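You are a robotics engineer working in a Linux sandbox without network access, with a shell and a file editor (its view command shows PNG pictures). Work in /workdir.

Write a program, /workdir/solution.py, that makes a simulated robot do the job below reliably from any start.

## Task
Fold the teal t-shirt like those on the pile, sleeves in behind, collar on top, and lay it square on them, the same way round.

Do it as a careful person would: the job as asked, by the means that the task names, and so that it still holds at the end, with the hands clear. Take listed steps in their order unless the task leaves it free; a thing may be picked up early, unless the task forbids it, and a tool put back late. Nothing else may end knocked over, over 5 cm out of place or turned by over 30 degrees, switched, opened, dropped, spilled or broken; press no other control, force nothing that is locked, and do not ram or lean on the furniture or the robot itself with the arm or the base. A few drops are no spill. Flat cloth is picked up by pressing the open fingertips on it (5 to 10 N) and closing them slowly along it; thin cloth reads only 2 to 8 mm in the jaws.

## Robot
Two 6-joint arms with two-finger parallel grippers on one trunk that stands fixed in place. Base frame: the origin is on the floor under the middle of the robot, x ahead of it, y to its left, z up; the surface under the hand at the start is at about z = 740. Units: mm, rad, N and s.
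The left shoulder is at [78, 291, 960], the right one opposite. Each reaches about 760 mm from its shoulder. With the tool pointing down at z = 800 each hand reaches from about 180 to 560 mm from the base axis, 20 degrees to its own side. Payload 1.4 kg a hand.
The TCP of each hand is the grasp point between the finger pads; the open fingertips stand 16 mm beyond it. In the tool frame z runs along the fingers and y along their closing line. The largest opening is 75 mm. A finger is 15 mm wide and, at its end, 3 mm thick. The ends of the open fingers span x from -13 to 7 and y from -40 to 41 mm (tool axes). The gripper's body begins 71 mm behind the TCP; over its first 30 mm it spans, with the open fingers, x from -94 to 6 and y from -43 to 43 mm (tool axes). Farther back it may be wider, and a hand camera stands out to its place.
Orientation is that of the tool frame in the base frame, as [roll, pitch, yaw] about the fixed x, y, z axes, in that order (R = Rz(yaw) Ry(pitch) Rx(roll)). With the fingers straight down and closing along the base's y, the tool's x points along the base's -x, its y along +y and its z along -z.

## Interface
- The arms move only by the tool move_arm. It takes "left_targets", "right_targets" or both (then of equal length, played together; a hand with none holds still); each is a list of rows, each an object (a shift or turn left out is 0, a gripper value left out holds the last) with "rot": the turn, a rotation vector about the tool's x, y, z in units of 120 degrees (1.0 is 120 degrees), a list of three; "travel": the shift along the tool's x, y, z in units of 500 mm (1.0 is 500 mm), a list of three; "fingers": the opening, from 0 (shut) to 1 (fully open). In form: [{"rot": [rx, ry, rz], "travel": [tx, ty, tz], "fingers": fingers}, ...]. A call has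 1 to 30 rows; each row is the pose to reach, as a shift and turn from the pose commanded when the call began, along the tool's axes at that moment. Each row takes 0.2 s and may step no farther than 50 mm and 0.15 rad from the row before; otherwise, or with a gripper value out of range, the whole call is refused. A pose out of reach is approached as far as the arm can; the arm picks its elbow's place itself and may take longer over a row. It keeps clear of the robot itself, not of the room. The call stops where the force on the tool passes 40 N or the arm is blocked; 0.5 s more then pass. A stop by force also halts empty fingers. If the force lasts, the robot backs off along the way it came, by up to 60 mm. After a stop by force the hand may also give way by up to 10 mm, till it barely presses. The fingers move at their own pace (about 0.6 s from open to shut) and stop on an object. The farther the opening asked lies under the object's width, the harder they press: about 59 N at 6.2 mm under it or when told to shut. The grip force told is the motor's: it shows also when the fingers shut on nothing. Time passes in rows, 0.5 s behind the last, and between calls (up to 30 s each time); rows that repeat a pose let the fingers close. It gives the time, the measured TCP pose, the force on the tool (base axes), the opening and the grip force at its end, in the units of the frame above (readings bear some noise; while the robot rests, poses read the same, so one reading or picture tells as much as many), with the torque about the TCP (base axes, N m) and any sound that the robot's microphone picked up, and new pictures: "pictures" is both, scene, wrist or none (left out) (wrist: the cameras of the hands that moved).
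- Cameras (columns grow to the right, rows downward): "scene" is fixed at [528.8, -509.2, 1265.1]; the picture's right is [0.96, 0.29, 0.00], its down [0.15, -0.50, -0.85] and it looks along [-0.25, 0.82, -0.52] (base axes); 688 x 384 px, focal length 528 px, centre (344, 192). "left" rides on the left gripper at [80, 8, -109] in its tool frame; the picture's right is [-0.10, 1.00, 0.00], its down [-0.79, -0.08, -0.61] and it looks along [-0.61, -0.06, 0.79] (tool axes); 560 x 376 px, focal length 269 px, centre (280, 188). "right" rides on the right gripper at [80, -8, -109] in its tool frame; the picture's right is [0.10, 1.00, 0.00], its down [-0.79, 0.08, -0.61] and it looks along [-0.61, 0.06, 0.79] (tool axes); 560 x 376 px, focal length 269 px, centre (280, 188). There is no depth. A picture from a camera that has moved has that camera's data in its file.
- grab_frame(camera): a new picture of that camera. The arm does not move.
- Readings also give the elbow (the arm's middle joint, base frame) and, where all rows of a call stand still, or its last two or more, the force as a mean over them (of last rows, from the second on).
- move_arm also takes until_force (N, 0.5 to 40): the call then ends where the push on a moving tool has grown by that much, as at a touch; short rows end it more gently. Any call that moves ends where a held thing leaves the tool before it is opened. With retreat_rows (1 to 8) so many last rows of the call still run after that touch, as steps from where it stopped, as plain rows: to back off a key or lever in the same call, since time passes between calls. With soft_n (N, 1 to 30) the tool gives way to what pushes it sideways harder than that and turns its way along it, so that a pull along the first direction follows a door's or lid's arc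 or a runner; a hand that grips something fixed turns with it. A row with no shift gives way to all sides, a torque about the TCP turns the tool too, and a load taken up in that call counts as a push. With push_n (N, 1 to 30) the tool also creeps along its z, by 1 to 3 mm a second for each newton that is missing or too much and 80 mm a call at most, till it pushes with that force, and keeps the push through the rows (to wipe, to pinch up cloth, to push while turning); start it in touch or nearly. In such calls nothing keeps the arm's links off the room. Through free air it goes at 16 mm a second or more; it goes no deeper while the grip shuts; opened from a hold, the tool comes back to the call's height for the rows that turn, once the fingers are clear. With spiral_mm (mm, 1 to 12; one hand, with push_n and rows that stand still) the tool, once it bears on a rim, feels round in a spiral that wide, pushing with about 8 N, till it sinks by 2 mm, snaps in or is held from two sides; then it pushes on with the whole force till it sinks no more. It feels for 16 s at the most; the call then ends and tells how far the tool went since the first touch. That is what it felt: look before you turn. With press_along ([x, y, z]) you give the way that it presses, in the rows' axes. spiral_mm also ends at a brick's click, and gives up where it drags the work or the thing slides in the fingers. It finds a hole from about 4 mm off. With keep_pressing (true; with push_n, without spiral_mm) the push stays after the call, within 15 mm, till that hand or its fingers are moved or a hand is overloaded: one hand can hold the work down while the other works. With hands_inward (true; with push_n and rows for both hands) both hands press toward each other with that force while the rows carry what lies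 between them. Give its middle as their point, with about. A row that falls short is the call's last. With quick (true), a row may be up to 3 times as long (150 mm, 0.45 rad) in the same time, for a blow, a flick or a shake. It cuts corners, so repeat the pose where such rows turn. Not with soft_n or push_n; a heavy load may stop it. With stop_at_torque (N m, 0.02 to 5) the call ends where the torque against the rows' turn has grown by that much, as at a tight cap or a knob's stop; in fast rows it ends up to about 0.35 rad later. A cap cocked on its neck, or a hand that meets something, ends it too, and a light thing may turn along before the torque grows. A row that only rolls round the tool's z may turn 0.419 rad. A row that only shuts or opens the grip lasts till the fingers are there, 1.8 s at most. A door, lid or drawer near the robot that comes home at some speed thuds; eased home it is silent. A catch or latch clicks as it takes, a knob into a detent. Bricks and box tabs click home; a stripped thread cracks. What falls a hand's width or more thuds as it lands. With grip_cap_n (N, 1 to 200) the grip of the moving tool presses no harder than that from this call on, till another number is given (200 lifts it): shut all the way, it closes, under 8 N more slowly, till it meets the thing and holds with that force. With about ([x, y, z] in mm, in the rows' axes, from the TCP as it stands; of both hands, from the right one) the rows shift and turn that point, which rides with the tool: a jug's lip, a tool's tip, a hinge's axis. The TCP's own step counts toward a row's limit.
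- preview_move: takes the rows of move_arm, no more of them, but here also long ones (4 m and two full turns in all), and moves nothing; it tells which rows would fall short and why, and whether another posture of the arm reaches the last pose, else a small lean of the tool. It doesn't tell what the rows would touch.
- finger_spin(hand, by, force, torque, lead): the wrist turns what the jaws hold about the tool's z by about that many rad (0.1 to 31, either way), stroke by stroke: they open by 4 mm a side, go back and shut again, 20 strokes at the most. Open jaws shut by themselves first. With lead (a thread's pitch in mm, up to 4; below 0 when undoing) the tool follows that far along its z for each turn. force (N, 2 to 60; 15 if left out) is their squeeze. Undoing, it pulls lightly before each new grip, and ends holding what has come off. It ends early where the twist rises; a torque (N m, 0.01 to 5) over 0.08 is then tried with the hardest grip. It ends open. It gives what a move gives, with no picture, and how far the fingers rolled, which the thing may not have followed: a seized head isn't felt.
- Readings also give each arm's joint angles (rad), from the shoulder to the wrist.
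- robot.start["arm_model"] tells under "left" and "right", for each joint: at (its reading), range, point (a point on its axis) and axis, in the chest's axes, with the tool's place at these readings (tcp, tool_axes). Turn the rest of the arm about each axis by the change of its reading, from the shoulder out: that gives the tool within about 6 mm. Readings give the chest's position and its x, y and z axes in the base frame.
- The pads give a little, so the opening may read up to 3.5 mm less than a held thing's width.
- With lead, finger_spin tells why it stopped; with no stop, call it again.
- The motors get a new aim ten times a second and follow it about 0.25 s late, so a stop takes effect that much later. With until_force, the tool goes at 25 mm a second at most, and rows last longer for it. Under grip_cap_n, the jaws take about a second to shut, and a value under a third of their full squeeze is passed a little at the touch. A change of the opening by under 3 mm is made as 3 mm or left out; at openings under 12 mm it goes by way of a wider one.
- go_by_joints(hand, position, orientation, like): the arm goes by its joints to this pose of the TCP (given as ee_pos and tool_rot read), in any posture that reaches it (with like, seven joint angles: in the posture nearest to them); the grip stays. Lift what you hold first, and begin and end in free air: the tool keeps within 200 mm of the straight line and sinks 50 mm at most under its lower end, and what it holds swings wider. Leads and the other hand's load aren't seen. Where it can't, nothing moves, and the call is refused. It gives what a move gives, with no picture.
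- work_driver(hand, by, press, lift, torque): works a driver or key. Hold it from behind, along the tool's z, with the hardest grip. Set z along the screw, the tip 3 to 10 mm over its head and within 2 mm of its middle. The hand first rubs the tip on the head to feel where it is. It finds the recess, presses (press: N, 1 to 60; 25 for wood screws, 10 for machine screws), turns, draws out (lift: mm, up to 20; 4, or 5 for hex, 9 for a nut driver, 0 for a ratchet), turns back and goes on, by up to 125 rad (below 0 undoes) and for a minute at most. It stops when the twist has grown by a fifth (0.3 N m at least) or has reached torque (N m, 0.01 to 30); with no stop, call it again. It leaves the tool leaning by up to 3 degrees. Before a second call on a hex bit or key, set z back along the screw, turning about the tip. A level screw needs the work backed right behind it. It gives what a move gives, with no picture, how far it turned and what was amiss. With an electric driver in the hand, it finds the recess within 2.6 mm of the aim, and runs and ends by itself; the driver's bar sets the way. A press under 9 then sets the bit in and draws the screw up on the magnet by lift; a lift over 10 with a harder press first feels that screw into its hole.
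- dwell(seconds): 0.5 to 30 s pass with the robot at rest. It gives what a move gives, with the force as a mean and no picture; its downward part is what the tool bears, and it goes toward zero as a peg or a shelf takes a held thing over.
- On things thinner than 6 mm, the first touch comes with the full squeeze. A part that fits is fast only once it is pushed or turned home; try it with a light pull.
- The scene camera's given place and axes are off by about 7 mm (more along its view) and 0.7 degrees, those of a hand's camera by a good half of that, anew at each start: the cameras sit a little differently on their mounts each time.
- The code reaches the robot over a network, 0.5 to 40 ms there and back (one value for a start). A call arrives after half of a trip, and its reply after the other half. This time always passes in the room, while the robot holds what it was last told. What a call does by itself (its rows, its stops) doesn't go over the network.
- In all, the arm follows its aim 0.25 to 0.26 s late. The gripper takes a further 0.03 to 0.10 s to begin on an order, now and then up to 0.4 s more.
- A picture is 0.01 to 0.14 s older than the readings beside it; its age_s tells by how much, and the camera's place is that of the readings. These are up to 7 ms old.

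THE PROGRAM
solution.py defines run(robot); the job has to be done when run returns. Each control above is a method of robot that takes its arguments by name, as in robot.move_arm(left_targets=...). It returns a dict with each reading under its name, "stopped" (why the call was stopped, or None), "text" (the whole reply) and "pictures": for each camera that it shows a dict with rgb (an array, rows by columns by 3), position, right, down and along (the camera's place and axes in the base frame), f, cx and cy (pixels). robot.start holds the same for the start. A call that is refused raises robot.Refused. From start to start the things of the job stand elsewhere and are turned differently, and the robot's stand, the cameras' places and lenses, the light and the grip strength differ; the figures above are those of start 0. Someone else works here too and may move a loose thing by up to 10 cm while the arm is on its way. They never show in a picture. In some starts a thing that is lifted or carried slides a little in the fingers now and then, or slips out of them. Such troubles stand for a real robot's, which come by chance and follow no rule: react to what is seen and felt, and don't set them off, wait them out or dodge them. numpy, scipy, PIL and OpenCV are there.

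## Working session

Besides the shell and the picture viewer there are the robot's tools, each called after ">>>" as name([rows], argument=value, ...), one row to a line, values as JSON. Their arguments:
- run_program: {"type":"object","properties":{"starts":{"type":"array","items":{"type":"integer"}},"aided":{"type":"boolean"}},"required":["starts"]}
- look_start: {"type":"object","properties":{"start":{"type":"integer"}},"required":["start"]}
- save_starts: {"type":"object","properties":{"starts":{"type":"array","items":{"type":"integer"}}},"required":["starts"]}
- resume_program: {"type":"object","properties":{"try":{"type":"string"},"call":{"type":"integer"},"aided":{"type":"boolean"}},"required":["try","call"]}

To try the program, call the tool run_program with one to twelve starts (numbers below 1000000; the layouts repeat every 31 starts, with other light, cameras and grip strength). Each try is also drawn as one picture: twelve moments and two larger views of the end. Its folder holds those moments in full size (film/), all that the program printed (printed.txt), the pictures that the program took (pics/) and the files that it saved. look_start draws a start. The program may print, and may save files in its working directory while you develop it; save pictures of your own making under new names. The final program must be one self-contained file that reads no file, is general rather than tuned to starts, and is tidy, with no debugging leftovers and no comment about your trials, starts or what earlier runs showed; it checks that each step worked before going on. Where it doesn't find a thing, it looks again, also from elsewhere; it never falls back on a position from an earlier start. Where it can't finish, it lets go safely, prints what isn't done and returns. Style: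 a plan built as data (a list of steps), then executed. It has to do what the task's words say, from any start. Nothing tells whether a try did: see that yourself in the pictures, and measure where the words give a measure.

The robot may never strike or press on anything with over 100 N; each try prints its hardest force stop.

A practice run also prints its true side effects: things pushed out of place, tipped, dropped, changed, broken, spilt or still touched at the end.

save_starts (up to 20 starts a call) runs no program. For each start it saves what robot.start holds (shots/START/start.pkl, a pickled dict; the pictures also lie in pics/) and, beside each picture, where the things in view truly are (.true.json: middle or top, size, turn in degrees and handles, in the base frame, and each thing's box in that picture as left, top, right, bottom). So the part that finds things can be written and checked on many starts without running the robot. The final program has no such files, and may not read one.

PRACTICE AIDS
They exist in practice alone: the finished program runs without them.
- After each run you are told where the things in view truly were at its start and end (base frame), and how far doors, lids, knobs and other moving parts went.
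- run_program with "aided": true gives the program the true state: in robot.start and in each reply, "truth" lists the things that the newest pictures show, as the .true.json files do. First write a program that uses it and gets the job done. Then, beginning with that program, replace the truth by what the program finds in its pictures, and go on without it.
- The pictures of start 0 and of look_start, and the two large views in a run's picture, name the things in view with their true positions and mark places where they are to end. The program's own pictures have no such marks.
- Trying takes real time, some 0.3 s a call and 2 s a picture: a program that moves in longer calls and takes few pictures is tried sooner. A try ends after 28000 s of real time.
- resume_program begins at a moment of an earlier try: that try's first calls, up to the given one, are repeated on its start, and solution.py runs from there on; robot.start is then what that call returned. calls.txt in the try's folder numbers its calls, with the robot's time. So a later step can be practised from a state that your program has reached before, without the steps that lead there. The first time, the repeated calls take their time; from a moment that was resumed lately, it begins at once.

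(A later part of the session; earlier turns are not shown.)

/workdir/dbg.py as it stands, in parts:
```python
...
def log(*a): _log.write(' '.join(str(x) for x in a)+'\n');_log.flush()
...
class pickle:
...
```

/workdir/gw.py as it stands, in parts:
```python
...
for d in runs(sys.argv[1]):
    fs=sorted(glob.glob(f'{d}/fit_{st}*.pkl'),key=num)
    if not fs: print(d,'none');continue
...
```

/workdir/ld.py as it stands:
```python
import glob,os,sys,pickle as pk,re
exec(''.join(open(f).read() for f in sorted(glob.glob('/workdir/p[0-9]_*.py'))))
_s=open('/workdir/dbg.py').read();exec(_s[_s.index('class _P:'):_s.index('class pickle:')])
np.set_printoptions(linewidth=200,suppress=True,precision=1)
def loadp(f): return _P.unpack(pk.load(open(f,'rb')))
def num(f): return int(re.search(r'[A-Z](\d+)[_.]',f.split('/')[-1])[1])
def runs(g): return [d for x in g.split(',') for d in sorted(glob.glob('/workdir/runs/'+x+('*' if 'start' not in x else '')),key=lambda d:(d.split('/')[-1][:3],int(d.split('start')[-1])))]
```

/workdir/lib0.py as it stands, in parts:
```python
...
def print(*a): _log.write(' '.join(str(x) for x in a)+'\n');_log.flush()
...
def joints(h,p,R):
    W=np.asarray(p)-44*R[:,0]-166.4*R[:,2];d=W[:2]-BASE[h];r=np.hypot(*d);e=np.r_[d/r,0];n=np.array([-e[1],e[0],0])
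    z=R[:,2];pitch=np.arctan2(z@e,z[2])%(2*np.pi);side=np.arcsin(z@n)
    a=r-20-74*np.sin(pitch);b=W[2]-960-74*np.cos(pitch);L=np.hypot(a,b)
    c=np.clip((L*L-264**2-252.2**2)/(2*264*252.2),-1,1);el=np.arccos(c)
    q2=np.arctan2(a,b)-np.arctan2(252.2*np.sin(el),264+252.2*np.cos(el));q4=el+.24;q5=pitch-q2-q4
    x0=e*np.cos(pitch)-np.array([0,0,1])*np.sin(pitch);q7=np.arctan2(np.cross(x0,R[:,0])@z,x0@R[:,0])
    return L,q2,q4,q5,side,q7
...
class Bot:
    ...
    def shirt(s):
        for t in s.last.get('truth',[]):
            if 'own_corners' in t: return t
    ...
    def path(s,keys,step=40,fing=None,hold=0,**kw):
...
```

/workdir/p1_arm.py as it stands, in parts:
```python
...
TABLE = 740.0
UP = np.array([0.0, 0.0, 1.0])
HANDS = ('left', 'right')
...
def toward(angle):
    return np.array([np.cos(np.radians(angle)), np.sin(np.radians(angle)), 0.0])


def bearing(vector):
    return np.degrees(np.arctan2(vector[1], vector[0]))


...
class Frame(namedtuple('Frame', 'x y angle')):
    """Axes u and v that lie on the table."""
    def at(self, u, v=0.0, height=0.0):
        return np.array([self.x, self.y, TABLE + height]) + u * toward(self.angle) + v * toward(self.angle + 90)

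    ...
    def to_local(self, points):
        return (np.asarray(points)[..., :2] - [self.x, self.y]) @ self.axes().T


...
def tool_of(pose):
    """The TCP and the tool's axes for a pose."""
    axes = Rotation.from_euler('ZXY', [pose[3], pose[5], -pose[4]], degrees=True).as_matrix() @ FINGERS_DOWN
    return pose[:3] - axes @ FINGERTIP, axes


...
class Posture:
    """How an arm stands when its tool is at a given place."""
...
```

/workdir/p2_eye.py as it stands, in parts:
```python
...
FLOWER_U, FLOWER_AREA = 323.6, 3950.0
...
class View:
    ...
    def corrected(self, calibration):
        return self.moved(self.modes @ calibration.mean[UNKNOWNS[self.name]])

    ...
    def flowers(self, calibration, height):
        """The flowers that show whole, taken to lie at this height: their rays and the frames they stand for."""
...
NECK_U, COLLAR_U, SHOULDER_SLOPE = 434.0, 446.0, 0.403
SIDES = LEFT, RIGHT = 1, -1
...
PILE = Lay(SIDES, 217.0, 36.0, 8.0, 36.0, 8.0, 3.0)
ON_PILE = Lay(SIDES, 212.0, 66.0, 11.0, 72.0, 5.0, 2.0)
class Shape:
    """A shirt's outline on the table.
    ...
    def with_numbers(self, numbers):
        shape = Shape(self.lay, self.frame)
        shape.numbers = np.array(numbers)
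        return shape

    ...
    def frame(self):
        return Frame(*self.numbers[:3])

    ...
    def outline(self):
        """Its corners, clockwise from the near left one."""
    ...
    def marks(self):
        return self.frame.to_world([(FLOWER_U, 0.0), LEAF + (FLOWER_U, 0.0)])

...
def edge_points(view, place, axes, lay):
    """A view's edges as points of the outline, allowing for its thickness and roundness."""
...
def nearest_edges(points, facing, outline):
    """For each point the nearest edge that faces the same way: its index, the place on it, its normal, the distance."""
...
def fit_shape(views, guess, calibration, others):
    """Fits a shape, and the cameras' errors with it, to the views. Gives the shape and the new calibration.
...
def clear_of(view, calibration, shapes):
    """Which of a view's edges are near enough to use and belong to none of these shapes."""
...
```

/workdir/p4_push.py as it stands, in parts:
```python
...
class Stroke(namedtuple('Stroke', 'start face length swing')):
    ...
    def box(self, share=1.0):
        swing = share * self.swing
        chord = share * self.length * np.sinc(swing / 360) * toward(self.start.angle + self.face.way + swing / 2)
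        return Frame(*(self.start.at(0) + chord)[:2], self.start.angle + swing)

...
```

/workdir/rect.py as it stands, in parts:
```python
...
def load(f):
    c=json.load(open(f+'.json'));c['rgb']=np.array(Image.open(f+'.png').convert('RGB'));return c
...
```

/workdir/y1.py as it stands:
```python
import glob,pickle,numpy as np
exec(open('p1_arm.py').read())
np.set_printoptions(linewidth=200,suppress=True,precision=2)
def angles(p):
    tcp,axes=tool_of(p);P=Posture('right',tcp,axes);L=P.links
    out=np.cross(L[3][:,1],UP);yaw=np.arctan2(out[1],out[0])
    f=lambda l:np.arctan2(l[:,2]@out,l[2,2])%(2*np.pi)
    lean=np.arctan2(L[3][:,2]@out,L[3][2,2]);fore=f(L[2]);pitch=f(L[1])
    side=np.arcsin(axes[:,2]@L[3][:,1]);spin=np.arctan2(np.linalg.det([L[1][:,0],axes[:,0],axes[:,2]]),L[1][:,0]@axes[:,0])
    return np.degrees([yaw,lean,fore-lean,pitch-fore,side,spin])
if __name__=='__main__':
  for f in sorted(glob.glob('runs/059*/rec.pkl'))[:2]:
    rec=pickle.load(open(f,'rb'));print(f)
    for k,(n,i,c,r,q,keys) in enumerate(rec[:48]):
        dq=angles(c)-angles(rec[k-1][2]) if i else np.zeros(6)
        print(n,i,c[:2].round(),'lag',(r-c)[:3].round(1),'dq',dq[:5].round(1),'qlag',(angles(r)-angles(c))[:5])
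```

```bash
cd /workdir; ls runs/ | grep 059; for s in 59 53 57; do sed -n '/STEP I/,/END I/p' runs/060_start$s/log.txt | grep -v -e locate -e '\[I' -e '| l ' | cut -c1-200; done; ls -t *.py | head -12
```

```text
059_start11
059_start13
059_start18
059_start19
059_start22
059_start28
059_start30
059_start9
STEP I bring the pile within reach of both hands
  PUSH [ 461.4 -628.7   21.4] way 90 L 120 swing -22 -> [ 439.4 -511.5   -0.2] open 1.0 [ 448.1 -739.2  740.   -68.6   28.     0. ] | truth 454,-630,22 462,-621,19
   c62 t131   | r 455,-764,850,-68,33,-0 lag -2,1,2,0,-0,-0 F-6,6,-1 g75.0
   c63 t134   | r 461,-771,745,-69,33,-0 lag 1,-4,21,-0,1,-0 F-4,6,5 g75.0
   c64 t139   | r 396,-624,764,-90,-4,2 lag 9,-15,10,1,4,2 F6,-6,4 g74.9
   c65 t140   | r 400,-654,781,-89,-0,3 lag 4,0,5,0,0,1 F-2,4,0 g75.0
   c66 t141   | r 386,-639,935,-90,5,5 lag -1,-0,-5,-0,-1,-0 F-6,6,-3 g75.0
  PUSH [ 444.8 -560.2    5.5] way 90 L 483 swing 1 -> [392.6 -80.1   6.9] open 1.0 [ 454.7 -657.7  740.   -84.5   16.     0. ] | truth 439,-520,1 454,-582,10
   c71 t155   | r 454,-684,851,-84,22,0 lag 0,-0,3,0,0,-0 F0,0,0 g75.0
   c72 t158   | r 466,-697,745,-84,23,1 lag 9,-10,22,0,3,2 F-1,0,4 g75.0
   c74 t168   | r 408,-183,749,-83,-7,0 lag 3,-6,1,0,1,0 F2,-2,-0 g75.0
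   c75 t169   | r 407,-212,757,-83,-7,-1 lag -5,1,-4,-0,-0,-1 F0,0,-3 g75.0
   c76 t170   | r 405,-212,923,-83,-7,-1 lag -1,-0,-4,0,-0,-0 F-2,0,-1 g75.0
  PUSH [395.1 -51.5   3.9] way -90 L 28 swing 5 -> [398.2 -79.5   8.8] open 1.0 [355.5  37.  740.   93.9  -8.    0. ] | truth 390,-27,0 401,-78,8
   c81 t183   | r 351,62,852,94,-3,-0 lag -1,-2,3,-0,0,0 F-0,-1,0 g75.0
   c82 t186   | r 357,71,754,94,-3,-1 lag 4,4,30,-0,2,-1 F-2,-4,8 g75.0
   c83 t187   | r 352,64,786,94,-5,1 lag -2,-3,-9,0,-1,1 F5,7,-3 g75.0
   c84 t189   | r 354,97,740,94,1,-1 lag 2,0,16,-0,1,-0 F-2,-6,5 g75.0
   c85 t192   | r 348,7,745,99,-8,0 lag -4,2,-4,0,0,0 F3,6,-1 g75.0
   c86 t193   | r 345,34,760,99,-8,-0 lag 2,-2,4,0,0,-0 F-5,-8,1 g75.0
   c87 t194   | r 340,27,918,99,-5,-2 lag -0,-1,-6,-0,-1,0 F-0,1,-2 g75.0
  truth own [[701, 6, 742], [734, -64, 742], [716, 10, 759], [727, -74, 759]] ext [[538, 13], [571, -136], [775, -124], [738, 70]] neck 766,-26,742 top 775.0 | piles 399,-81,6 402,-84,9
  END I call 90 real 703
STEP I bring the pile within reach of both hands
  PUSH [ 503.3 -371.6  -26.9] way 180 L 120 swing 14 -> [ 390.6 -331.2  -12.5] open 1.0 [ 622.5 -406.3  740.   -26.9   24.     0. ] | truth 498,-373,-26 507,-368,-28
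   c62 t136   | r 637,-419,854,-27,32,1 lag -2,-0,6,0,0,0 F-8,2,-1 g74.9
   c63 t139   | r 653,-421,743,-27,32,0 lag 4,-1,18,0,1,0 F-6,0,3 g74.5
   c64 t143   | r 529,-342,755,-13,2,0 lag 15,-7,11,-1,4,0 F0,-1,2 g74.9
   c65 t144   | r 553,-349,754,-13,8,-0 lag -6,-0,-11,-0,-2,-0 F-4,-1,-2 g74.9
   c66 t145   | r 542,-347,908,-13,14,0 lag -0,0,-12,0,-2,-0 F1,-0,-1 g74.9
  PUSH [ 397.9 -328.2  -18.2] way 90 L 180 swing 32 -> [ 404.2 -150.7   14.2] open 1.0 [ 400.2 -432.1  740.  -108.2   -8.     0. ] | truth 394,-331,-18 408,-332,-19
   c71 t160   | r 393,-462,854,-108,-7,1 lag 2,-1,5,0,1,1 F2,-2,1 g74.9
   c72 t163   | r 394,-463,739,-108,-7,1 lag 3,-2,15,0,1,1 F-1,0,8 g74.9
   c73 t167   | r 464,-244,742,-76,-7,1 lag 2,-7,2,-1,1,1 F-5,0,0 g74.9
   c74 t168   | r 468,-271,751,-77,-7,0 lag -3,2,-2,-0,0,-0 F-2,1,0 g74.9
   c75 t170   | r 465,-270,912,-77,-7,-1 lag -3,1,-7,-0,-0,-1 F-1,0,-2 g74.9
  PUSH [ 400.4 -154.1   16.1] way 90 L 67 swing -7 -> [385.6 -88.3   9.3] open 1.0 [ 409.  -253.6  740.   -73.9   -8.     0. ] | truth 399,-156,17 414,-149,15
   c80 t186   | r 420,-284,853,-73,-7,1 lag 2,-2,4,1,1,1 F-1,-0,1 g74.9
   c81 t189   | r 420,-284,739,-73,-7,0 lag 3,-1,15,0,1,0 F-3,0,7 g74.9
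   c82 t192   | r 383,-193,742,-81,-7,-0 lag 0,-5,-4,-0,1,-0 F4,0,-1 g74.9
   c83 t192   | r 382,-222,747,-81,-7,-1 lag -6,1,-5,-0,-0,-1 F1,0,-2 g74.9
   c84 t194   | r 379,-223,911,-81,-7,-2 lag -3,-1,-5,-0,-0,-1 F-1,1,-2 g74.9
  truth own [[692, 5, 742], [719, -73, 746], [684, 11, 760], [701, -84, 755]] ext [[524, 24], [557, -140], [769, -114], [734, 70]] neck 759,-13,742 top 777.0 | piles 383,-91,12 399,-83,11
  END I call 87 real 778
STEP I bring the pile within reach of both hands
  PUSH [ 504.2 -368.   -20.1] way 180 L 120 swing 14 -> [ 387.5 -341.4   -5.7] open 1.0 [ 626.7 -388.2  740.   -20.1   24.     0. ] | truth 497,-368,-19 506,-365,-22
   c62 t143   | r 650,-398,853,-20,30,0 lag -1,0,4,0,0,-0 F-8,0,-2 g74.8
   c63 t146   | r 658,-400,744,-20,29,0 lag 4,-1,20,0,1,-0 F-4,1,5 g74.8
   c64 t151   | r 532,-337,759,-6,1,-0 lag 21,-7,5,-1,5,-1 F7,-2,1 g74.8
   c65 t152   | r 558,-339,765,-6,7,-0 lag -4,1,-6,-0,-1,0 F10,0,-2 g74.8
   c66 t153   | r 559,-339,928,-6,15,0 lag 1,0,-5,-0,-0,-0 F-5,1,-2 g74.8
  PUSH [ 408.3 -340.1  -16.8] way 90 L 180 swing 32 -> [ 410.3 -162.5   15.6] open 1.0 [ 413.1 -443.9  740.  -106.8   -8.     0. ] | truth 401,-339,-16 414,-339,-18
   c71 t168   | r 406,-474,855,-106,-7,0 lag 1,-2,5,1,1,0 F1,-1,2 g74.8
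   c72 t171   | r 407,-475,741,-106,-7,1 lag 3,-3,16,0,1,1 F-2,0,9 g75.1
   c73 t176   | r 474,-253,747,-75,-7,1 lag 4,-6,3,-1,1,1 F-4,-1,1 g74.8
   c74 t177   | r 485,-281,763,-75,-7,1 lag 3,1,4,-0,0,1 F1,0,0 g74.8
   c75 t178   | r 483,-281,926,-75,-7,0 lag -1,1,-7,-0,-0,-1 F-6,1,-2 g74.8
  PUSH [ 409.8 -169.1   17.5] way 90 L 92 swing -11 -> [390.6 -79.2   6.7] open 1.0 [ 417.8 -269.4  740.   -72.5   -8.     0. ] | truth 404,-168,18 418,-161,16
   c80 t195   | r 430,-298,855,-72,-7,1 lag 3,-0,5,0,1,1 F-2,1,2 g74.8
   c81 t198   | r 430,-299,741,-72,-8,1 lag 4,-1,16,0,0,1 F-3,-0,9 g75.1
   c82 t201   | r 379,-183,745,-83,-7,-1 lag -1,-4,-3,-0,1,-1 F5,0,-3 g74.8
   c83 t202   | r 377,-212,752,-83,-7,-1 lag -5,1,-5,-0,-0,-1 F-0,1,-0 g74.8
   c84 t203   | r 375,-212,918,-83,-7,-2 lag -2,0,-4,0,0,-1 F0,-0,-2 g74.8
  truth own [[698, -11, 741], [710, -76, 741], [697, 1, 759], [711, -81, 764]] ext [[532, 22], [561, -142], [761, -134], [735, 66]] neck 758,-26,742 top 777.0 | piles 387,-81,8 402,-73,8
  END I call 87 real 799
z4.py
z3.py
z2.py
z1.py
solution.py
dbg.py
p5_job.py
p4_push.py
w6.py
y4.py
y3.py
y2.py
```

```bash
cd /workdir; grep -l rec.pkl *.py; cat y4.py | head -40; grep -n "rec" runs/059_start11/solution.py | head
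```

```text
x6.py
y1.py
y2.py
from ld import *
from tv import ortho
T=[]
for s in (3,13,18,22,26,30):
    d='runs/058_start%d'%s;f=sorted(glob.glob(d+'/fit_G*.pkl'),key=num)[-1];views,g,cal,o,sh=loadp(f)
    v=[v for v in views if v.name=='left'][-1];im=cv2.imread(f.replace('fit_','').replace('.pkl','_left.jpg'))
    im=np.ascontiguousarray(ortho(v,cal,im,Frame(700,-150,0),300,350,740,1.4)[0])
    for x in range(500,1000,100): cv2.line(im,(0,int((1000-x)/1.4)),(600,int((1000-x)/1.4)),(255,255,255),1);cv2.putText(im,str(x),(2,int((1000-x)/1.4)),0,.4,(0,0,255))
    for y in range(-400,200,100): cv2.line(im,(int((200-y)/1.4),0),(int((200-y)/1.4),600),(255,255,255),1);cv2.putText(im,str(y),(int((200-y)/1.4),12),0,.4,(0,0,255))
    T.append(im)
cv2.imwrite('pics/m.png',np.vstack([np.hstack(T[:3]),np.hstack(T[3:])]))
190:def _slide(direction):
191:    return np.r_[direction, 0.0, 0.0, 0.0]
233:        self.precision = np.eye(len(self.mean))
235:            self.mean[flex], self.precision[flex, flex] = 1.0, 50.0
238:        self.precision = self.precision + jacobian.T @ jacobian / noise ** 2
239:        self.mean = self.mean + np.linalg.solve(self.precision, jacobian.T @ (values - jacobian @ self.mean) / noise ** 2)
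338:    def corrected(self, calibration):
346:        place, axes = self.corrected(calibration)
506:    prior[belief, belief] = calibration.precision
547:    learned.mean, learned.precision = state[belief], np.linalg.inv(np.linalg.inv(hessian)[belief, belief])
```

```bash
cd /workdir; cat x6.py y2.py; python3 - <<'E'
import pickle
r=pickle.load(open('/workdir/runs/059_start11/rec.pkl','rb'));print(len(r));print(r[3])
E
head -c 1500 runs/060_start59/calls.txt
```

```text
def experiment(job):
    arms=job.arms;rng=np.random.default_rng(int(arms.reply['left_ee_pos'][0]));rec=[]
    park(job,['left'])
    n=0
    while n<9:
        st=Frame(rng.uniform(300,520),rng.uniform(-600,-40),rng.uniform(-30,35));face=FACES[rng.choice([0,0,1,1,2])];L=rng.uniform(120,300)
        s=Stroke(st,face,L,rng.uniform(-1,1)*face.bend*L*.7)
        ps=[s.fingers(Pusher('right',180,-8,60.),sh,0,0,0) for sh in np.linspace(0,1,int(L/24)+1)]
        if not all(ps): continue
        n+=1
        arms.travel(raised(ps[0],110),fingers=1);arms.move(raised(ps[0],45),ps[0],step=14.,level=True)
        for i,p in enumerate(ps):
            if i: arms.move(p,step=14.,level=True)
            rec.append((n,i,arms.command['right'],arms.reading('right'),arms.reply['right_joint angles'] if 'right_joint angles' in arms.reply else None,list(arms.reply)))
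        arms.travel(raised(ps[-1],110))
    pickle.p.dump(rec,open('rec.pkl','wb'))
PLAN[:]=[('experiment',experiment)]
from y1 import *
A=[]
for f in sorted(glob.glob('runs/059*/rec.pkl')):
    rec=pickle.load(open(f,'rb'));R=[]
    for k,(n,i,c,r,q,keys) in enumerate(rec):
        rad=np.linalg.norm((c-np.r_[ARM_BASE['right'],0,0,0])[:2])
        if not i: R.append((rad,0,(r-c)[2],9,0));continue
        p=rec[k-1][2];dq=angles(c)-angles(p);w=lambda p:np.linalg.norm((Posture('right',*tool_of(p)).joints[3][1]-ARM_BASE['right'])[:2])
        R.append((rad,dq[1],(r-c)[2],i,w(c)-w(p)))
    R=np.array(R);A.append(R);s=''
    for m in(R[:,3]==9)&(R[:,1]==0),R[:,1]<-.7,R[:,1]>.7:
        k=(R[m,2]@R[m,0])/(R[m,0]@R[m,0]);s+=' | n%2d k400 %.1f sd %.1f'%(m.sum(),400*k,np.std(R[m,2]-k*R[m,0]))
    print(f,s)
A=np.vstack(A)
for m in A[:,1]==0,A[:,1]<-.7,A[:,1]>.7:
    X=np.c_[A[m,0]-400,np.ones(m.sum())];k=np.linalg.lstsq(X,A[m,2],rcond=None)[0];e=A[m,2]-X@k;print(k*[100,1],e.std(),e.min(),e.max())
m=(abs(A[:,1])<=.7)&(A[:,1]!=0);print(A[m][np.argsort(A[m,1])])
71
(1, 3, array([ 3.88828909e+02, -7.75552766e+01,  8.02426153e+02,  1.20796910e+02,
       -8.03060828e+00, -1.35869046e-01]), array([ 3.86235562e+02, -7.65379395e+01,  7.97440680e+02,  1.20370428e+02,
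       -7.90743660e+00,  7.14646263e-01]), [0.761, 0.688, 0.0, 1.607, 0.89, 1.702, -1.337], ['stopped', 'text', 'clock', 'left_ee_pos', 'left_tool_rot', 'left_wrist_force', 'left_moment', 'left_finger_gap', 'left_grip_force', 'left_joint angles', 'left_elbow', 'right_ee_pos', 'right_tool_rot', 'right_wrist_force', 'right_moment', 'right_finger_gap', 'right_grip_force', 'right_joint angles', 'right_elbow', "right joints allow a turn about the tool's z of", 'chest position', 'chest axes', 'truth', 'pictures'])
1 1.9 s move_arm
2 4.0 s move_arm
3 5.9 s move_arm
4 9.1 s move_arm
5 11.8 s move_arm
6 15.1 s move_arm
7 18.1 s move_arm
8 19.2 s move_arm
9 20.5 s move_arm
10 21.8 s move_arm
11 24.0 s move_arm
12 25.5 s move_arm
13 27.6 s move_arm
14 31.2 s move_arm
15 32.3 s move_arm
16 33.9 s move_arm
17 35.2 s move_arm
18 36.1 s move_arm
19 39.5 s move_arm
20 44.3 s move_arm
21 45.3 s move_arm
22 46.4 s move_arm
23 47.7 s move_arm
24 50.6 s move_arm
25 54.0 s move_arm
26 55.1 s move_arm
27 56.6 s move_arm
28 58.2 s move_arm
29 63.7 s move_arm
30 67.3 s move_arm
31 71.0 s move_arm
32 71.9 s move_arm
33 72.9 s move_arm
34 74.0 s move_arm
35 76.8 s move_arm
36 79.2 s move_arm
37 80.3 s move_arm
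38 81.7 s move_arm
39 83.0 s move_arm
40 84.8 s move_arm
41 87.8 s move_arm
42 89.8 s move_arm
43 92.2 s move_arm
44 93.2 s move_arm
45 94.2 s move_arm
46 95.3 s move_arm
47 97.1 s move_arm
48 99.3 s move_arm
49 101.2 s move_arm
50 102.4 s move_arm
51 103.7 s move_arm
52 105.1 s move_arm
53 110.9 s move_arm
54 111.6 s move_arm
55 112.7 s move_arm
56 113.6 s move_arm
57 116.0 s move_arm
58 119.6 s move_arm
59 121.9 s move_arm
60 125.2 s move_arm
61 127.9 s move_arm
62 131.3 s move_arm
63 134.1 s move_arm
64 138.8 s move_arm
65 139.9 s move_arm
66 141.4 s move_arm
67 144.2 s move_arm
68 146.2 s move_arm
69 149.4 s move_arm
70 150.7 s move_arm
71 154.7 s move_arm
72 157.5 s move_arm
73 164.1 s move_arm
74 167.8 s move_arm
75 168.7 s move_arm
76 170.1 s move_arm
77 174.4 s move_arm
78 176.5 s move_arm
7
```

```bash
cd /workdir; cat y1.py | head -30; cat > z5.py <<'E'
from ld import *
import pickle
def joint_angles(pose):
    P=Posture('right',*tool_of(pose));J=P.joints
    out=np.cross(J[1][0],UP);ang=lambda v:np.degrees(np.arctan2(v@out,v[2]))
    a=[ang(J[k+1][1]-J[k][1]) for k in(1,2,3)]
    return np.array([bearing(out),a[0],a[1]-a[0],(a[2]-a[1])%360]),P
A=[]
for f in sorted(glob.glob('runs/059*/rec.pkl')):
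    rec=pickle.load(open(f,'rb'))
    for k,(n,i,c,r,q,keys) in enumerate(rec):
        if not i: continue
        qc,P=joint_angles(c);qr=joint_angles(r)[0];qp=joint_angles(rec[k-1][2])[0]
        lev=[np.radians(np.cross(a,c[:3]-p))[2] for a,p in P.joints[:4]]
        A.append(np.r_[qc-qp,qr-qc,lev,(r-c)[2],i])
A=np.array(A)
for j in range(4):
    print('joint',j)
    for lo,hi in((-99,-3),(-3,-1.5),(-1.5,-.7),(-.7,-.2),(-.2,.2),(.2,.7),(.7,1.5),(1.5,3),(3,99)):
        m=(A[:,j]>=lo)&(A[:,j]<hi)&(A[:,-1]>1)
        if m.sum(): print('  %5.1f..%5.1f n%3d lag %5.2f sd %4.2f  lever %5.1f'%(lo,hi,m.sum(),A[m,4+j].mean(),A[m,4+j].std(),A[m,8+j].mean()))
E
python3 z5.py
```

```text
import glob,pickle,numpy as np
exec(open('p1_arm.py').read())
np.set_printoptions(linewidth=200,suppress=True,precision=2)
def angles(p):
    tcp,axes=tool_of(p);P=Posture('right',tcp,axes);L=P.links
    out=np.cross(L[3][:,1],UP);yaw=np.arctan2(out[1],out[0])
    f=lambda l:np.arctan2(l[:,2]@out,l[2,2])%(2*np.pi)
    lean=np.arctan2(L[3][:,2]@out,L[3][2,2]);fore=f(L[2]);pitch=f(L[1])
    side=np.arcsin(axes[:,2]@L[3][:,1]);spin=np.arctan2(np.linalg.det([L[1][:,0],axes[:,0],axes[:,2]]),L[1][:,0]@axes[:,0])
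    return np.degrees([yaw,lean,fore-lean,pitch-fore,side,spin])
if __name__=='__main__':
  for f in sorted(glob.glob('runs/059*/rec.pkl'))[:2]:
    rec=pickle.load(open(f,'rb'));print(f)
    for k,(n,i,c,r,q,keys) in enumerate(rec[:48]):
        dq=angles(c)-angles(rec[k-1][2]) if i else np.zeros(6)
        print(n,i,c[:2].round(),'lag',(r-c)[:3].round(1),'dq',dq[:5].round(1),'qlag',(angles(r)-angles(c))[:5])
joint 0
  -99.0.. -3.0 n168 lag  0.23 sd 0.11  lever   0.0
   -3.0.. -1.5 n 35 lag  0.25 sd 0.11  lever   0.0
   -1.5.. -0.7 n 10 lag  0.27 sd 0.08  lever   0.0
   -0.7.. -0.2 n 14 lag  0.24 sd 0.11  lever   0.0
    0.2..  0.7 n  2 lag -0.06 sd 0.10  lever   0.0
    0.7..  1.5 n 13 lag -0.14 sd 0.13  lever   0.0
    1.5..  3.0 n 66 lag -0.17 sd 0.13  lever   0.0
    3.0.. 99.0 n177 lag -0.16 sd 0.12  lever   0.0
joint 1
  -99.0.. -3.0 n162 lag  0.75 sd 0.23  lever  -5.4
   -3.0.. -1.5 n112 lag  0.69 sd 0.24  lever  -5.6
   -1.5.. -0.7 n 40 lag  0.77 sd 0.24  lever  -6.2
   -0.7.. -0.2 n 21 lag  0.63 sd 0.34  lever  -6.5
   -0.2..  0.2 n 24 lag  0.35 sd 0.55  lever  -6.8
    0.2..  0.7 n 22 lag -0.14 sd 0.40  lever  -6.9
    0.7..  1.5 n 38 lag -0.69 sd 0.26  lever  -7.0
    1.5..  3.0 n 62 lag -0.61 sd 0.23  lever  -6.5
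    3.0.. 99.0 n  4 lag -0.53 sd 0.14  lever  -8.3
joint 2
  -99.0.. -3.0 n 51 lag  0.47 sd 0.31  lever  -4.1
   -3.0.. -1.5 n 45 lag  0.54 sd 0.43  lever  -3.9
   -1.5.. -0.7 n 18 lag  0.36 sd 0.41  lever  -4.1
   -0.7.. -0.2 n 18 lag  0.17 sd 0.36  lever  -3.9
   -0.2..  0.2 n 11 lag  0.14 sd 0.29  lever  -3.8
    0.2..  0.7 n 14 lag -0.22 sd 0.36  lever  -3.8
    0.7..  1.5 n 24 lag -0.24 sd 0.34  lever  -3.6
    1.5..  3.0 n 50 lag -0.22 sd 0.32  lever  -3.3
    3.0.. 99.0 n254 lag -0.29 sd 0.33  lever  -2.9
joint 3
  -99.0.. -3.0 n 97 lag  0.27 sd 0.24  lever   1.0
   -3.0.. -1.5 n150 lag  0.25 sd 0.26  lever   0.8
   -1.5.. -0.7 n 78 lag  0.26 sd 0.26  lever   0.5
   -0.7.. -0.2 n 35 lag  0.25 sd 0.32  lever   0.0
   -0.2..  0.2 n 23 lag  0.00 sd 0.26  lever  -0.1
    0.2..  0.7 n 29 lag -0.11 sd 0.27  lever  -0.1
    0.7..  1.5 n 46 lag -0.25 sd 0.28  lever   0.1
    1.5..  3.0 n 26 lag -0.36 sd 0.29  lever  -0.2
    3.0.. 99.0 n  1 lag  0.10 sd 0.00  lever  -0.4
```

```bash
cd /workdir; cat > z6.py <<'E'
from ld import *
A=[]
for d in runs(sys.argv[1]):
    lg=open(d+'/log.txt').read();ls=lg.split('\n');K=False
    for i,l in enumerate(ls):
        if l.startswith('STEP K'): K=True
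        if 'PUSH' not in l: continue
        m=re.search(r'PUSH \[(.*?)\] way (\S+) L (\S+) swing (\S+) -> \[(.*?)\] open (\S+) \[(.*?)\]',l);way=float(m[2]);end=np.array(m[5].split(),float);p1=np.array(m[7].split(),float)
        rows=[]
        for x in ls[i+1:i+14]:
            if 'locate' in x: break
            mm=re.findall(r'\| r (\S+) lag (\S+) F(\S+)',x)
            if mm and '[' not in x: rows.append([np.array(y.split(','),float) for y in mm[0]])
        low=[j for j,r in enumerate(rows) if r[0][2]<770 and r[1][2]>12][-1] if 0 else len(rows)-4
        a,b=rows[low],rows[-3]
        rad=b[0][:2]-[60,-300];r=np.linalg.norm(rad);c=toward(end[2]+way)[:2]@rad/r
        A.append((int(d.split('start')[1]),K,float(m[6]),r,c,p1[4],b[0][4],a[0][2]-740,b[0][2]-740,b[1][2],b[1][:2]@toward(end[2]+way)[:2],b[1][4],float(m[3]),float(m[4])))
A=np.array(A);print('start K open r cos tilt0 tilt1 floor z zlag lag_along tiltlag L swing')
np.set_printoptions(precision=2,formatter={'float':lambda x:'%6.2f'%x if abs(x)<1.01 and x!=int(x) else '%6.0f'%x})
for a in A[np.argsort(A[:,4])]: print(a)
E
python3 z6.py 060
```

```text
start K open r cos tilt0 tilt1 floor z zlag lag_along tiltlag L swing
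[    57      0      1    473  -1.00     24      1      4     19      5    -22      5    120     14]
[    53      0      1    471  -0.99     24      2      3     15     11    -16      4    120     14]
[    44      1      1    395  -0.98     -8     -6     -2      4     -2    -12      2     40      0]
[    44      1      1    443  -0.84      0     -4      1     16      8    -24      4    120    -32]
[    59      0      1    467  -0.69     28     -4      5     24     10    -15      4    120    -22]
[    44      0      1    449  -0.68     16     -7      4      6     -7     -7      1    102     13]
[    59      0      1    421  -0.62     -8     -8      0      5     -4     -3      0     28      5]
[    45      1      1    403  -0.59     -8     -7      1      5     -5     -7      1    120    -11]
[    50      0   0.05    548  -0.55     26     20      4     13     -2    -11      2     92     11]
[    50      0      1    426  -0.45     16     -7      3      7     -6     -5      1    240     14]
[    53      1      1    492  -0.43     -4      2      0      6     -4     -9      2    111    -23]
[    34      0      1    406  -0.39     -8     -7     -1      3     -5     -6      1     90      0]
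[    38      1      1    351  -0.37     -4     -7     -2      1     -4     -7      1    270    -16]
[    57      1      1    503  -0.32     -8      1      1      7     -4    -10      1     60    -14]
[    45      1      1    293  -0.24     -8     -7      0      3     -4     -7      1    100     15]
[    59      1      1    370  -0.20     -8     -7      0      5     -3     -7      1    240     -7]
[    53      1      1    511  -0.17     -8     10      0      2      3    -11      1    192    -52]
[    57      0      1    417  -0.16     -8     -7      1      7      3     -7      1    180     32]
[    38      0      1    275  -0.15     12     -7      2      4     -4     -6      1    270    -40]
[    53      1      1    474  -0.12     -8     -7     -2      2     -6    -10      1    120      7]
[    53      0      1    408  -0.11     -8     -7     -1      2      2     -7      1    180     32]
[    57      1      1    508  -0.10     -8     -7      2      5      3    -10      1    143    -41]
[    40      0      1    328  -0.07     24     -7      5      8     -3     -6      1    330    -30]
[    44      1      1    246  -0.06     -8     -7      0      2     -3     -8      1    150     36]
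[    48      1      1    371  -0.06     -8     -7     -1      4     -3     -7      1    465    -39]
[    40      1      1    354  -0.02     -8     -7      1      4     -5     -7      1    240      7]
[    38      0      1    282   0.08     -8     -7     -1      2     -3     -4      1     60     -4]
[    55      0      1    373   0.09      0     -7      0      3     -5     -6      1    400      8]
[    48      0      1    390   0.14     -8     -7      2      6      2     -5      1    462     36]
[    44      0      1    210   0.15     -8      2      1      5     -1     -3      0     86    -26]
[    53      0      1    340   0.16     -8     -7     -1      2     -4     -5      1     67     -7]
[    34      1      1    360   0.16     -8     -7      2      5     -5     -7      1    254     14]
[    47      0      1    370   0.19     -4     -7      3      6      0     -5      1    466     14]
[    59      0      1    367   0.20     16     -7      5      9      1     -6      1    483      1]
[    45      0      1    278   0.23     -8     -7     -2      0     -4     -6      1    120    -14]
[    57      0      1    340   0.23     -8     -7      1      5     -3     -4      1     92    -11]
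[    50      1      1    498   0.24     -8     -7      0      5      5     -9      1    207    -25]
[    50      0      1    346   0.24     -8     -7      0      2     -5     -5      1    200    -16]
[    38      0      1    293   0.24     -8     -7     -1      2     -3     -5      1     60     -2]
[    55      1      1    401   0.25     -8     -7      0      3      1     -6      1    399    -12]
[    50      1      1    362   0.26     -8     -7      3      5     -5     -7      1    300      9]
[    47      1      1    387   0.27     -8     -7     -1      2      1     -8      1    467    -17]
[    45      0      1    368   0.28     -8     -7     -3      1      1     -5      1    108     10]
[    53      1      1    309   0.29     -8     -7      1      3     -4     -7      1    120     32]
[    34      0      1    351   0.29     -8     -7      0      3     -4     -6      1    176    -16]
[    57      1      1    311   0.30     -8     -7      3      7     -3     -7      1    120     36]
[    40      0      1    351   0.31     -8     -7      2      4      0     -5      1    128     -4]
[    38      0      1    376   0.32     -8     -7      0      1     -1     -6      1    134     12]
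[    59      1      1    336   0.45     -8     -6      0      4     -4     -8      2    169     16]
[    38      1      1    285   0.46     -8     -6     -2      0     -4     -6      1    149     21]
[    40      1      1    355   0.47     -8     -7      1      2     -1     -8      1    122     10]
[    44      0      1    297   0.51     -8     -7     -1      2     -1     -6      1    138      0]
[    44      0   0.05    422   0.72    -14    -13     -1      2      1     -4      1     60      9]
[    59      1   0.05    381   0.74    -14    -13      0      3     -0     -9      1     92     13]
[    44      0   0.05    335   0.76    -14    -13     -1      1     -1     -6      1     90     -5]
[    38      1   0.05    329   0.76    -14     -7     -2      0      0      0      0     85     12]
[    40      1   0.05    402   0.77    -14    -13      1      4      1     -7      1     89     10]
[    59      1   0.05    441   0.80    -14    -13      0      4      2     -8      1     39      0]
```

```bash
cd /workdir; cat > z7.py <<'E'
from ld import *
R=[]
for d in runs(sys.argv[1]):
    lg=open(d+'/log.txt').read()
    if 'END I' not in lg or not os.path.exists(d+'/stateI.pkl'): continue
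    job=loadp(d+'/stateI.pkl')[-1];sh=job.shirt;b,L,W=sh.box()
    t=re.findall(r'truth own (.*) ext (.*) neck (\S+) top (\S+) \| piles (\S+) ?(\S*)',lg.split('END I')[0])[-1]
    ext=b.to_local(np.array(eval(t[1])));ext=ext[np.argsort(np.arctan2(ext[:,1],ext[:,0]))];neck=b.to_local(np.array(eval(t[2])));own=b.to_local(np.array(eval(t[0])))
    fn=b.to_local(sh.frame.at(NECK_U));fl=b.to_local(sh.frame.at(FLOWER_U));f0=b.to_local(sh.frame.at(210))
    pile=job.pile.box()[0];top=Frame(*map(float,t[4].split(',')))
    r=[(ext[0,1]+ext[3,1])/2,(ext[1,1]+ext[2,1])/2,neck[1],fn[1],fl[1],f0[1],sh.frame.angle-b.angle,*pile.to_local([top.x,top.y]),top.angle-pile.angle];R.append(r)
    print(d[-11:],'true near %3.0f far %3.0f neck %3.0f | fit neck %3.0f flower %3.0f edge %3.0f ang %4.1f | pile err %3.0f %3.0f %4.1f'%tuple(r),'widths near %3.0f far %3.0f'%(sh.numbers[4]+sh.numbers[7],sh.numbers[5]+sh.numbers[8]))
R=np.array(R);print(R.mean(0),R.std(0));print('neck-fitneck',np.mean(R[:,2]-R[:,3]),np.std(R[:,2]-R[:,3]))
E
python3 z7.py 058,060; python3 tv.py '060*' G 1.4
```

```text
/058_start3 true near  16 far   0 neck   6 | fit neck   9 flower  10 edge  11 ang -0.4 | pile err  -1  -2  0.3 widths near 199 far 205
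058_start11 true near   2 far  -3 neck  -4 | fit neck  11 flower   6 edge   1 ang  2.4 | pile err  -1  -3 -0.5 widths near 177 far 182
058_start13 true near  -1 far  -5 neck   2 | fit neck   2 flower   3 edge   4 ang -0.4 | pile err   2  -3 -1.2 widths near 172 far 183
058_start17 true near  -2 far   6 neck  -0 | fit neck  10 flower   5 edge  -0 ang  2.5 | pile err  -2  -2 -0.2 widths near 180 far 204
058_start18 true near  -4 far -15 neck -10 | fit neck   3 flower  -2 edge  -6 ang  2.3 | pile err  -2  -5 -0.0 widths near 173 far 191
058_start19 true near   2 far   5 neck   7 | fit neck   9 flower   8 edge   6 ang  0.6 | pile err  -4   0  0.3 widths near 161 far 205
058_start22 true near   1 far   2 neck   6 | fit neck   9 flower   5 edge   1 ang  2.1 | pile err  -5  -4 -0.4 widths near 179 far 189
058_start26 true near  -2 far -27 neck -26 | fit neck -16 flower -11 edge  -5 ang -2.7 | pile err  -5  -1 -0.2 widths near 165 far 223
058_start28 true near  -7 far  -5 neck  -2 | fit neck  14 flower   7 edge  -1 ang  3.7 | pile err  -1  -1 -1.4 widths near 168 far 191
058_start29 true near  -1 far  -2 neck   6 | fit neck   6 flower   4 edge   2 ang  1.0 | pile err  -6  -0 -0.2 widths near 167 far 194
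058_start30 true near   0 far   3 neck  -3 | fit neck   4 flower   2 edge  -0 ang  1.1 | pile err  -1   1  0.0 widths near 171 far 198
060_start34 true near   0 far   2 neck  -2 | fit neck   4 flower   2 edge   0 ang  1.0 | pile err  -1  -0 -0.4 widths near 185 far 201
060_start38 true near   6 far   7 neck  -2 | fit neck -11 flower  -2 edge   8 ang -5.0 | pile err  -3  -0  0.8 widths near 183 far 190
060_start40 true near  -6 far  -4 neck -10 | fit neck -11 flower -11 edge -10 ang -0.3 | pile err  -7  -4  1.2 widths near 169 far 194
060_start44 true near  -3 far  -2 neck  -2 | fit neck  -0 flower   1 edge   3 ang -0.7 | pile err  -2  -3 -1.2 widths near 186 far 193
060_start45 true near  -4 far  -4 neck  -5 | fit neck  -7 flower  -3 edge   0 ang -1.8 | pile err  -1  -5 -0.2 widths near 183 far 191
060_start47 true near   7 far  -3 neck   0 | fit neck   9 flower   7 edge   6 ang  0.9 | pile err  -3  -4  0.0 widths near 174 far 189
060_start48 true near   3 far   4 neck   1 | fit neck   1 flower  -3 edge  -6 ang  1.7 | pile err  -5  -4  0.1 widths near 176 far 192
060_start50 true near   7 far   1 neck  -4 | fit neck   2 flower   0 edge  -1 ang  0.7 | pile err  -3   2  2.2 widths near 185 far 189
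060_start53 true near   5 far   6 neck  14 | fit neck  14 flower   5 edge  -4 ang  4.7 | pile err  -3  -2  0.7 widths near 177 far 195
060_start55 true near   6 far   7 neck  -1 | fit neck   4 flower  -1 edge  -5 ang  2.5 | pile err  -7  -3  0.5 widths near 171 far 189
060_start57 true near   1 far   3 neck  10 | fit neck   2 flower   5 edge   8 ang -1.7 | pile err  -7   1 -0.7 widths near 175 far 200
060_start59 true near  -6 far  -3 neck  -4 | fit neck  -2 flower  -6 edge -11 ang  2.4 | pile err  -1   0 -1.6 widths near 154 far 207
[ 0.9 -1.1 -1.   2.8  1.4 -0.   0.7 -3.  -1.9 -0.1] [5.2 7.4 7.7 7.8 5.4 5.7 2.1 2.3 2.1 0.8]
neck-fitneck -3.7862904511035156 6.284644506028805
```

View /workdir/pics/m.png

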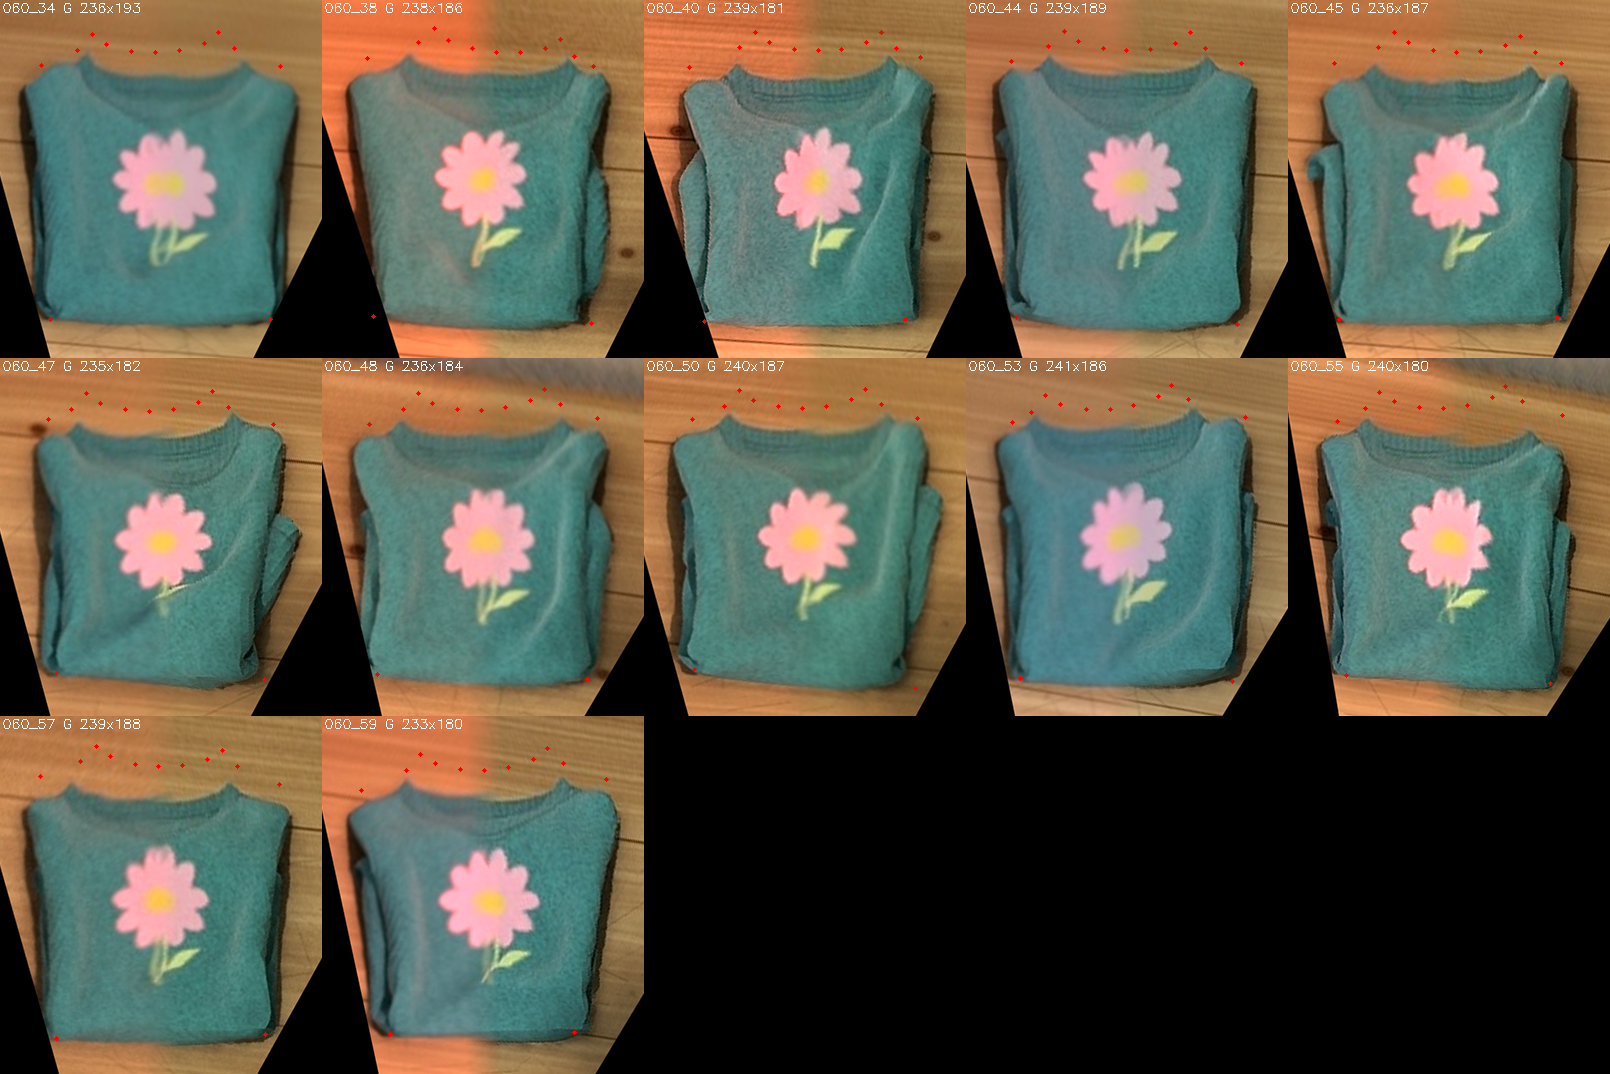

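```bash
cd /workdir; cat >> p2_eye.py <<'E'


def flower_height(views, shape, calibration):
    """How high above the table these views show the shape's flower; 0 unless two of them show it."""
    equations = []
    for view in views:
        place, axes = view.corrected(calibration)
        for rays, frame in view.flowers(calibration, shape.lay.print_height):
            if np.linalg.norm(frame.at(FLOWER_U)[:2] - shape.marks()[0]) < 70:
                slope = (axes @ rays[0])[:2] / (axes @ rays[0])[2]
                equations += list(np.c_[np.eye(2), -slope, place[:2] + slope * (TABLE - place[2])])
    equations = np.array(equations)
    return np.linalg.lstsq(equations[:, :3], equations[:, 3], rcond=None)[0][2] if len(equations) > 2 else 0.0


def with_near_corners(shape, views, calibration):
    """The folded shape with each near corner as the hand over it sees it, as the lower half may stand out farther on."""
    shape = shape.with_numbers(shape.numbers)
    for view in views:
        side = SIDES[HANDS.index(view.name)]
        corner = shape.side(side)
        points, facing = edge_points(view, *view.corrected(calibration), shape.lay)[:2]
        u, v = (shape.frame.to_local(points) * [1, side]).T
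        ahead, outward = (facing @ shape.frame.axes().T * [1, side]).T
        on_end = (ahead < -0.7) & (abs(u - corner[0]) < 22) & (abs(v - corner[1] + 35) < 22)
        if on_end.sum() > 2:
            corner[0] = np.median(u[on_end])
        on_side = (outward > 0.7) & (abs(u - corner[0] - 22) < 14) & (abs(v - corner[1] + 5) < 28)
        if on_side.sum() > 2:
            corner[1] = np.median(v[on_side])
    return shape
E
cat > z8.py <<'E'
from cv import *
for d in runs(sys.argv[1]):
    o=d[-11:]
    for st in 'HJK':
        for f in sorted(glob.glob(f'{d}/fit_{st}*.pkl'),key=num)[-1:]:
            views,guess,cal,others,sh=loadp(f);o+=' | %s m%.2f h%3.0f'%(st,sh.match,flower_height(views,sh,cal))
            if st=='H':
                g=fit_shape(views,Shape(ON_PILE,sh.frame),cal,[])[0];o+=' (as on: m%.2f h%3.0f)'%(g.match,flower_height(views,g,cal))
    job=loadp(d+'/stateI.pkl')[-1];cal=job.arms.calibration;vs=[view(d,'J0',h) for h in HANDS]
    gaps=[]
    for v in vs:
        clear=clear_of(v,cal,[job.shirt]);p,f=edge_points(v,*v.corrected(cal),PILE)[:2];gaps+=list(nearest_edges(p[clear],f[clear],job.pile.outline())[3])
    o+=' | pile edges n%d med %.0f'%(len(gaps),np.median(gaps))
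    sh=with_near_corners(job.shirt,vs,cal);b=sh.box()[0];lg=open(d+'/log.txt').read()
    t=re.findall(r'truth own (.*) ext (.*) neck (\S+) top (\S+) \| piles (\S+) ?(\S*)',lg.split('END I')[0])[-1]
    ext=b.to_local(np.array(eval(t[1])));ext=ext[np.argsort(np.arctan2(ext[:,1],ext[:,0]))];neck=b.to_local(np.array(eval(t[2])))
    o+=' | near %3.0f far %3.0f neck %3.0f'%((ext[0,1]+ext[3,1])/2,(ext[1,1]+ext[2,1])/2,neck[1])+' corners %s'%(sh.numbers-job.shirt.numbers)[[3,4,6,7]]
    print(o)
E
python3 z8.py 060
```

```text
060_start34 | H m0.95 h 36 (as on: m0.82 h 36) | J m0.66 h 59 | K m0.60 h 60 | pile edges n187 med 7 | near  -0 far   2 neck  -2 corners [0.8 2.9 2.1 2.8]
060_start38 | H m0.95 h 37 (as on: m0.90 h 37) | J m0.85 h 66 | K m0.89 h 64 | pile edges n131 med 7 | near  -0 far   6 neck  -2 corners [  3.7  -0.5   0.5 -13.6]
060_start40 | H m0.95 h 39 (as on: m0.79 h 39) | J m0.89 h 66 | K m0.86 h 66 | pile edges n190 med 9 | near  -6 far  -4 neck -10 corners [3.  3.4 0.  3.5]
060_start44 | H m0.95 h 37 (as on: m0.57 h 37) | J m0.91 h 63 | K m0.90 h 62 | pile edges n204 med 9 | near  -9 far  -3 neck  -2 corners [  1.7  -0.4   4.7 -12.4]
060_start45 | H m0.96 h 36 (as on: m0.84 h 36) | J m0.85 h 60 | K m0.93 h 64 | pile edges n183 med 10 | near  -4 far  -4 neck  -5 corners [ 0.6 -1.   1.3 -0.9]
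060_start47 | H m0.96 h 39 (as on: m0.93 h 39) | J m0.87 h 65 | K m0.95 h 69 | pile edges n184 med 9 | near  -4 far  -4 neck  -0 corners [  0.9   4.    0.3 -18.5]
060_start48 | H m0.96 h 37 (as on: m0.94 h 37) | J m0.88 h 65 | K m0.89 h 66 | pile edges n173 med 10 | near   4 far   4 neck   1 corners [1.4 4.3 4.4 5.5]
060_start50 | H m0.93 h 33 (as on: m0.71 h 33) | J m0.85 h 61 | K m0.87 h 59 | pile edges n142 med 5 | near  -7 far   0 neck  -5 corners [ -2.1   4.5   8.1 -23.3]
060_start53 | H m0.96 h 35 (as on: m0.81 h 35) | J m0.89 h 60 | K m0.87 h 62 | pile edges n190 med 15 | near   7 far   6 neck  14 corners [-4.  -4.2  0.   0.1]
060_start55 | H m0.96 h 36 (as on: m0.91 h 36) | J m0.85 h 66 | K m0.86 h 66 | pile edges n194 med 10 | near   8 far   7 neck  -1 corners [-1.7  1.2  3.8  4.8]
060_start57 | H m0.93 h 38 (as on: m0.78 h 38) | J m0.70 h 60 | K m0.67 h 61 | pile edges n192 med 6 | near  -1 far   3 neck  10 corners [ 4.8  4.3 -1.4  0.1]
060_start59 | H m0.95 h 37 (as on: m0.88 h 37) | J m0.92 h 66 | K m0.92 h 65 | pile edges n188 med 12 | near  -7 far  -3 neck  -4 corners [-0.7  8.8  0.   6.6]
```

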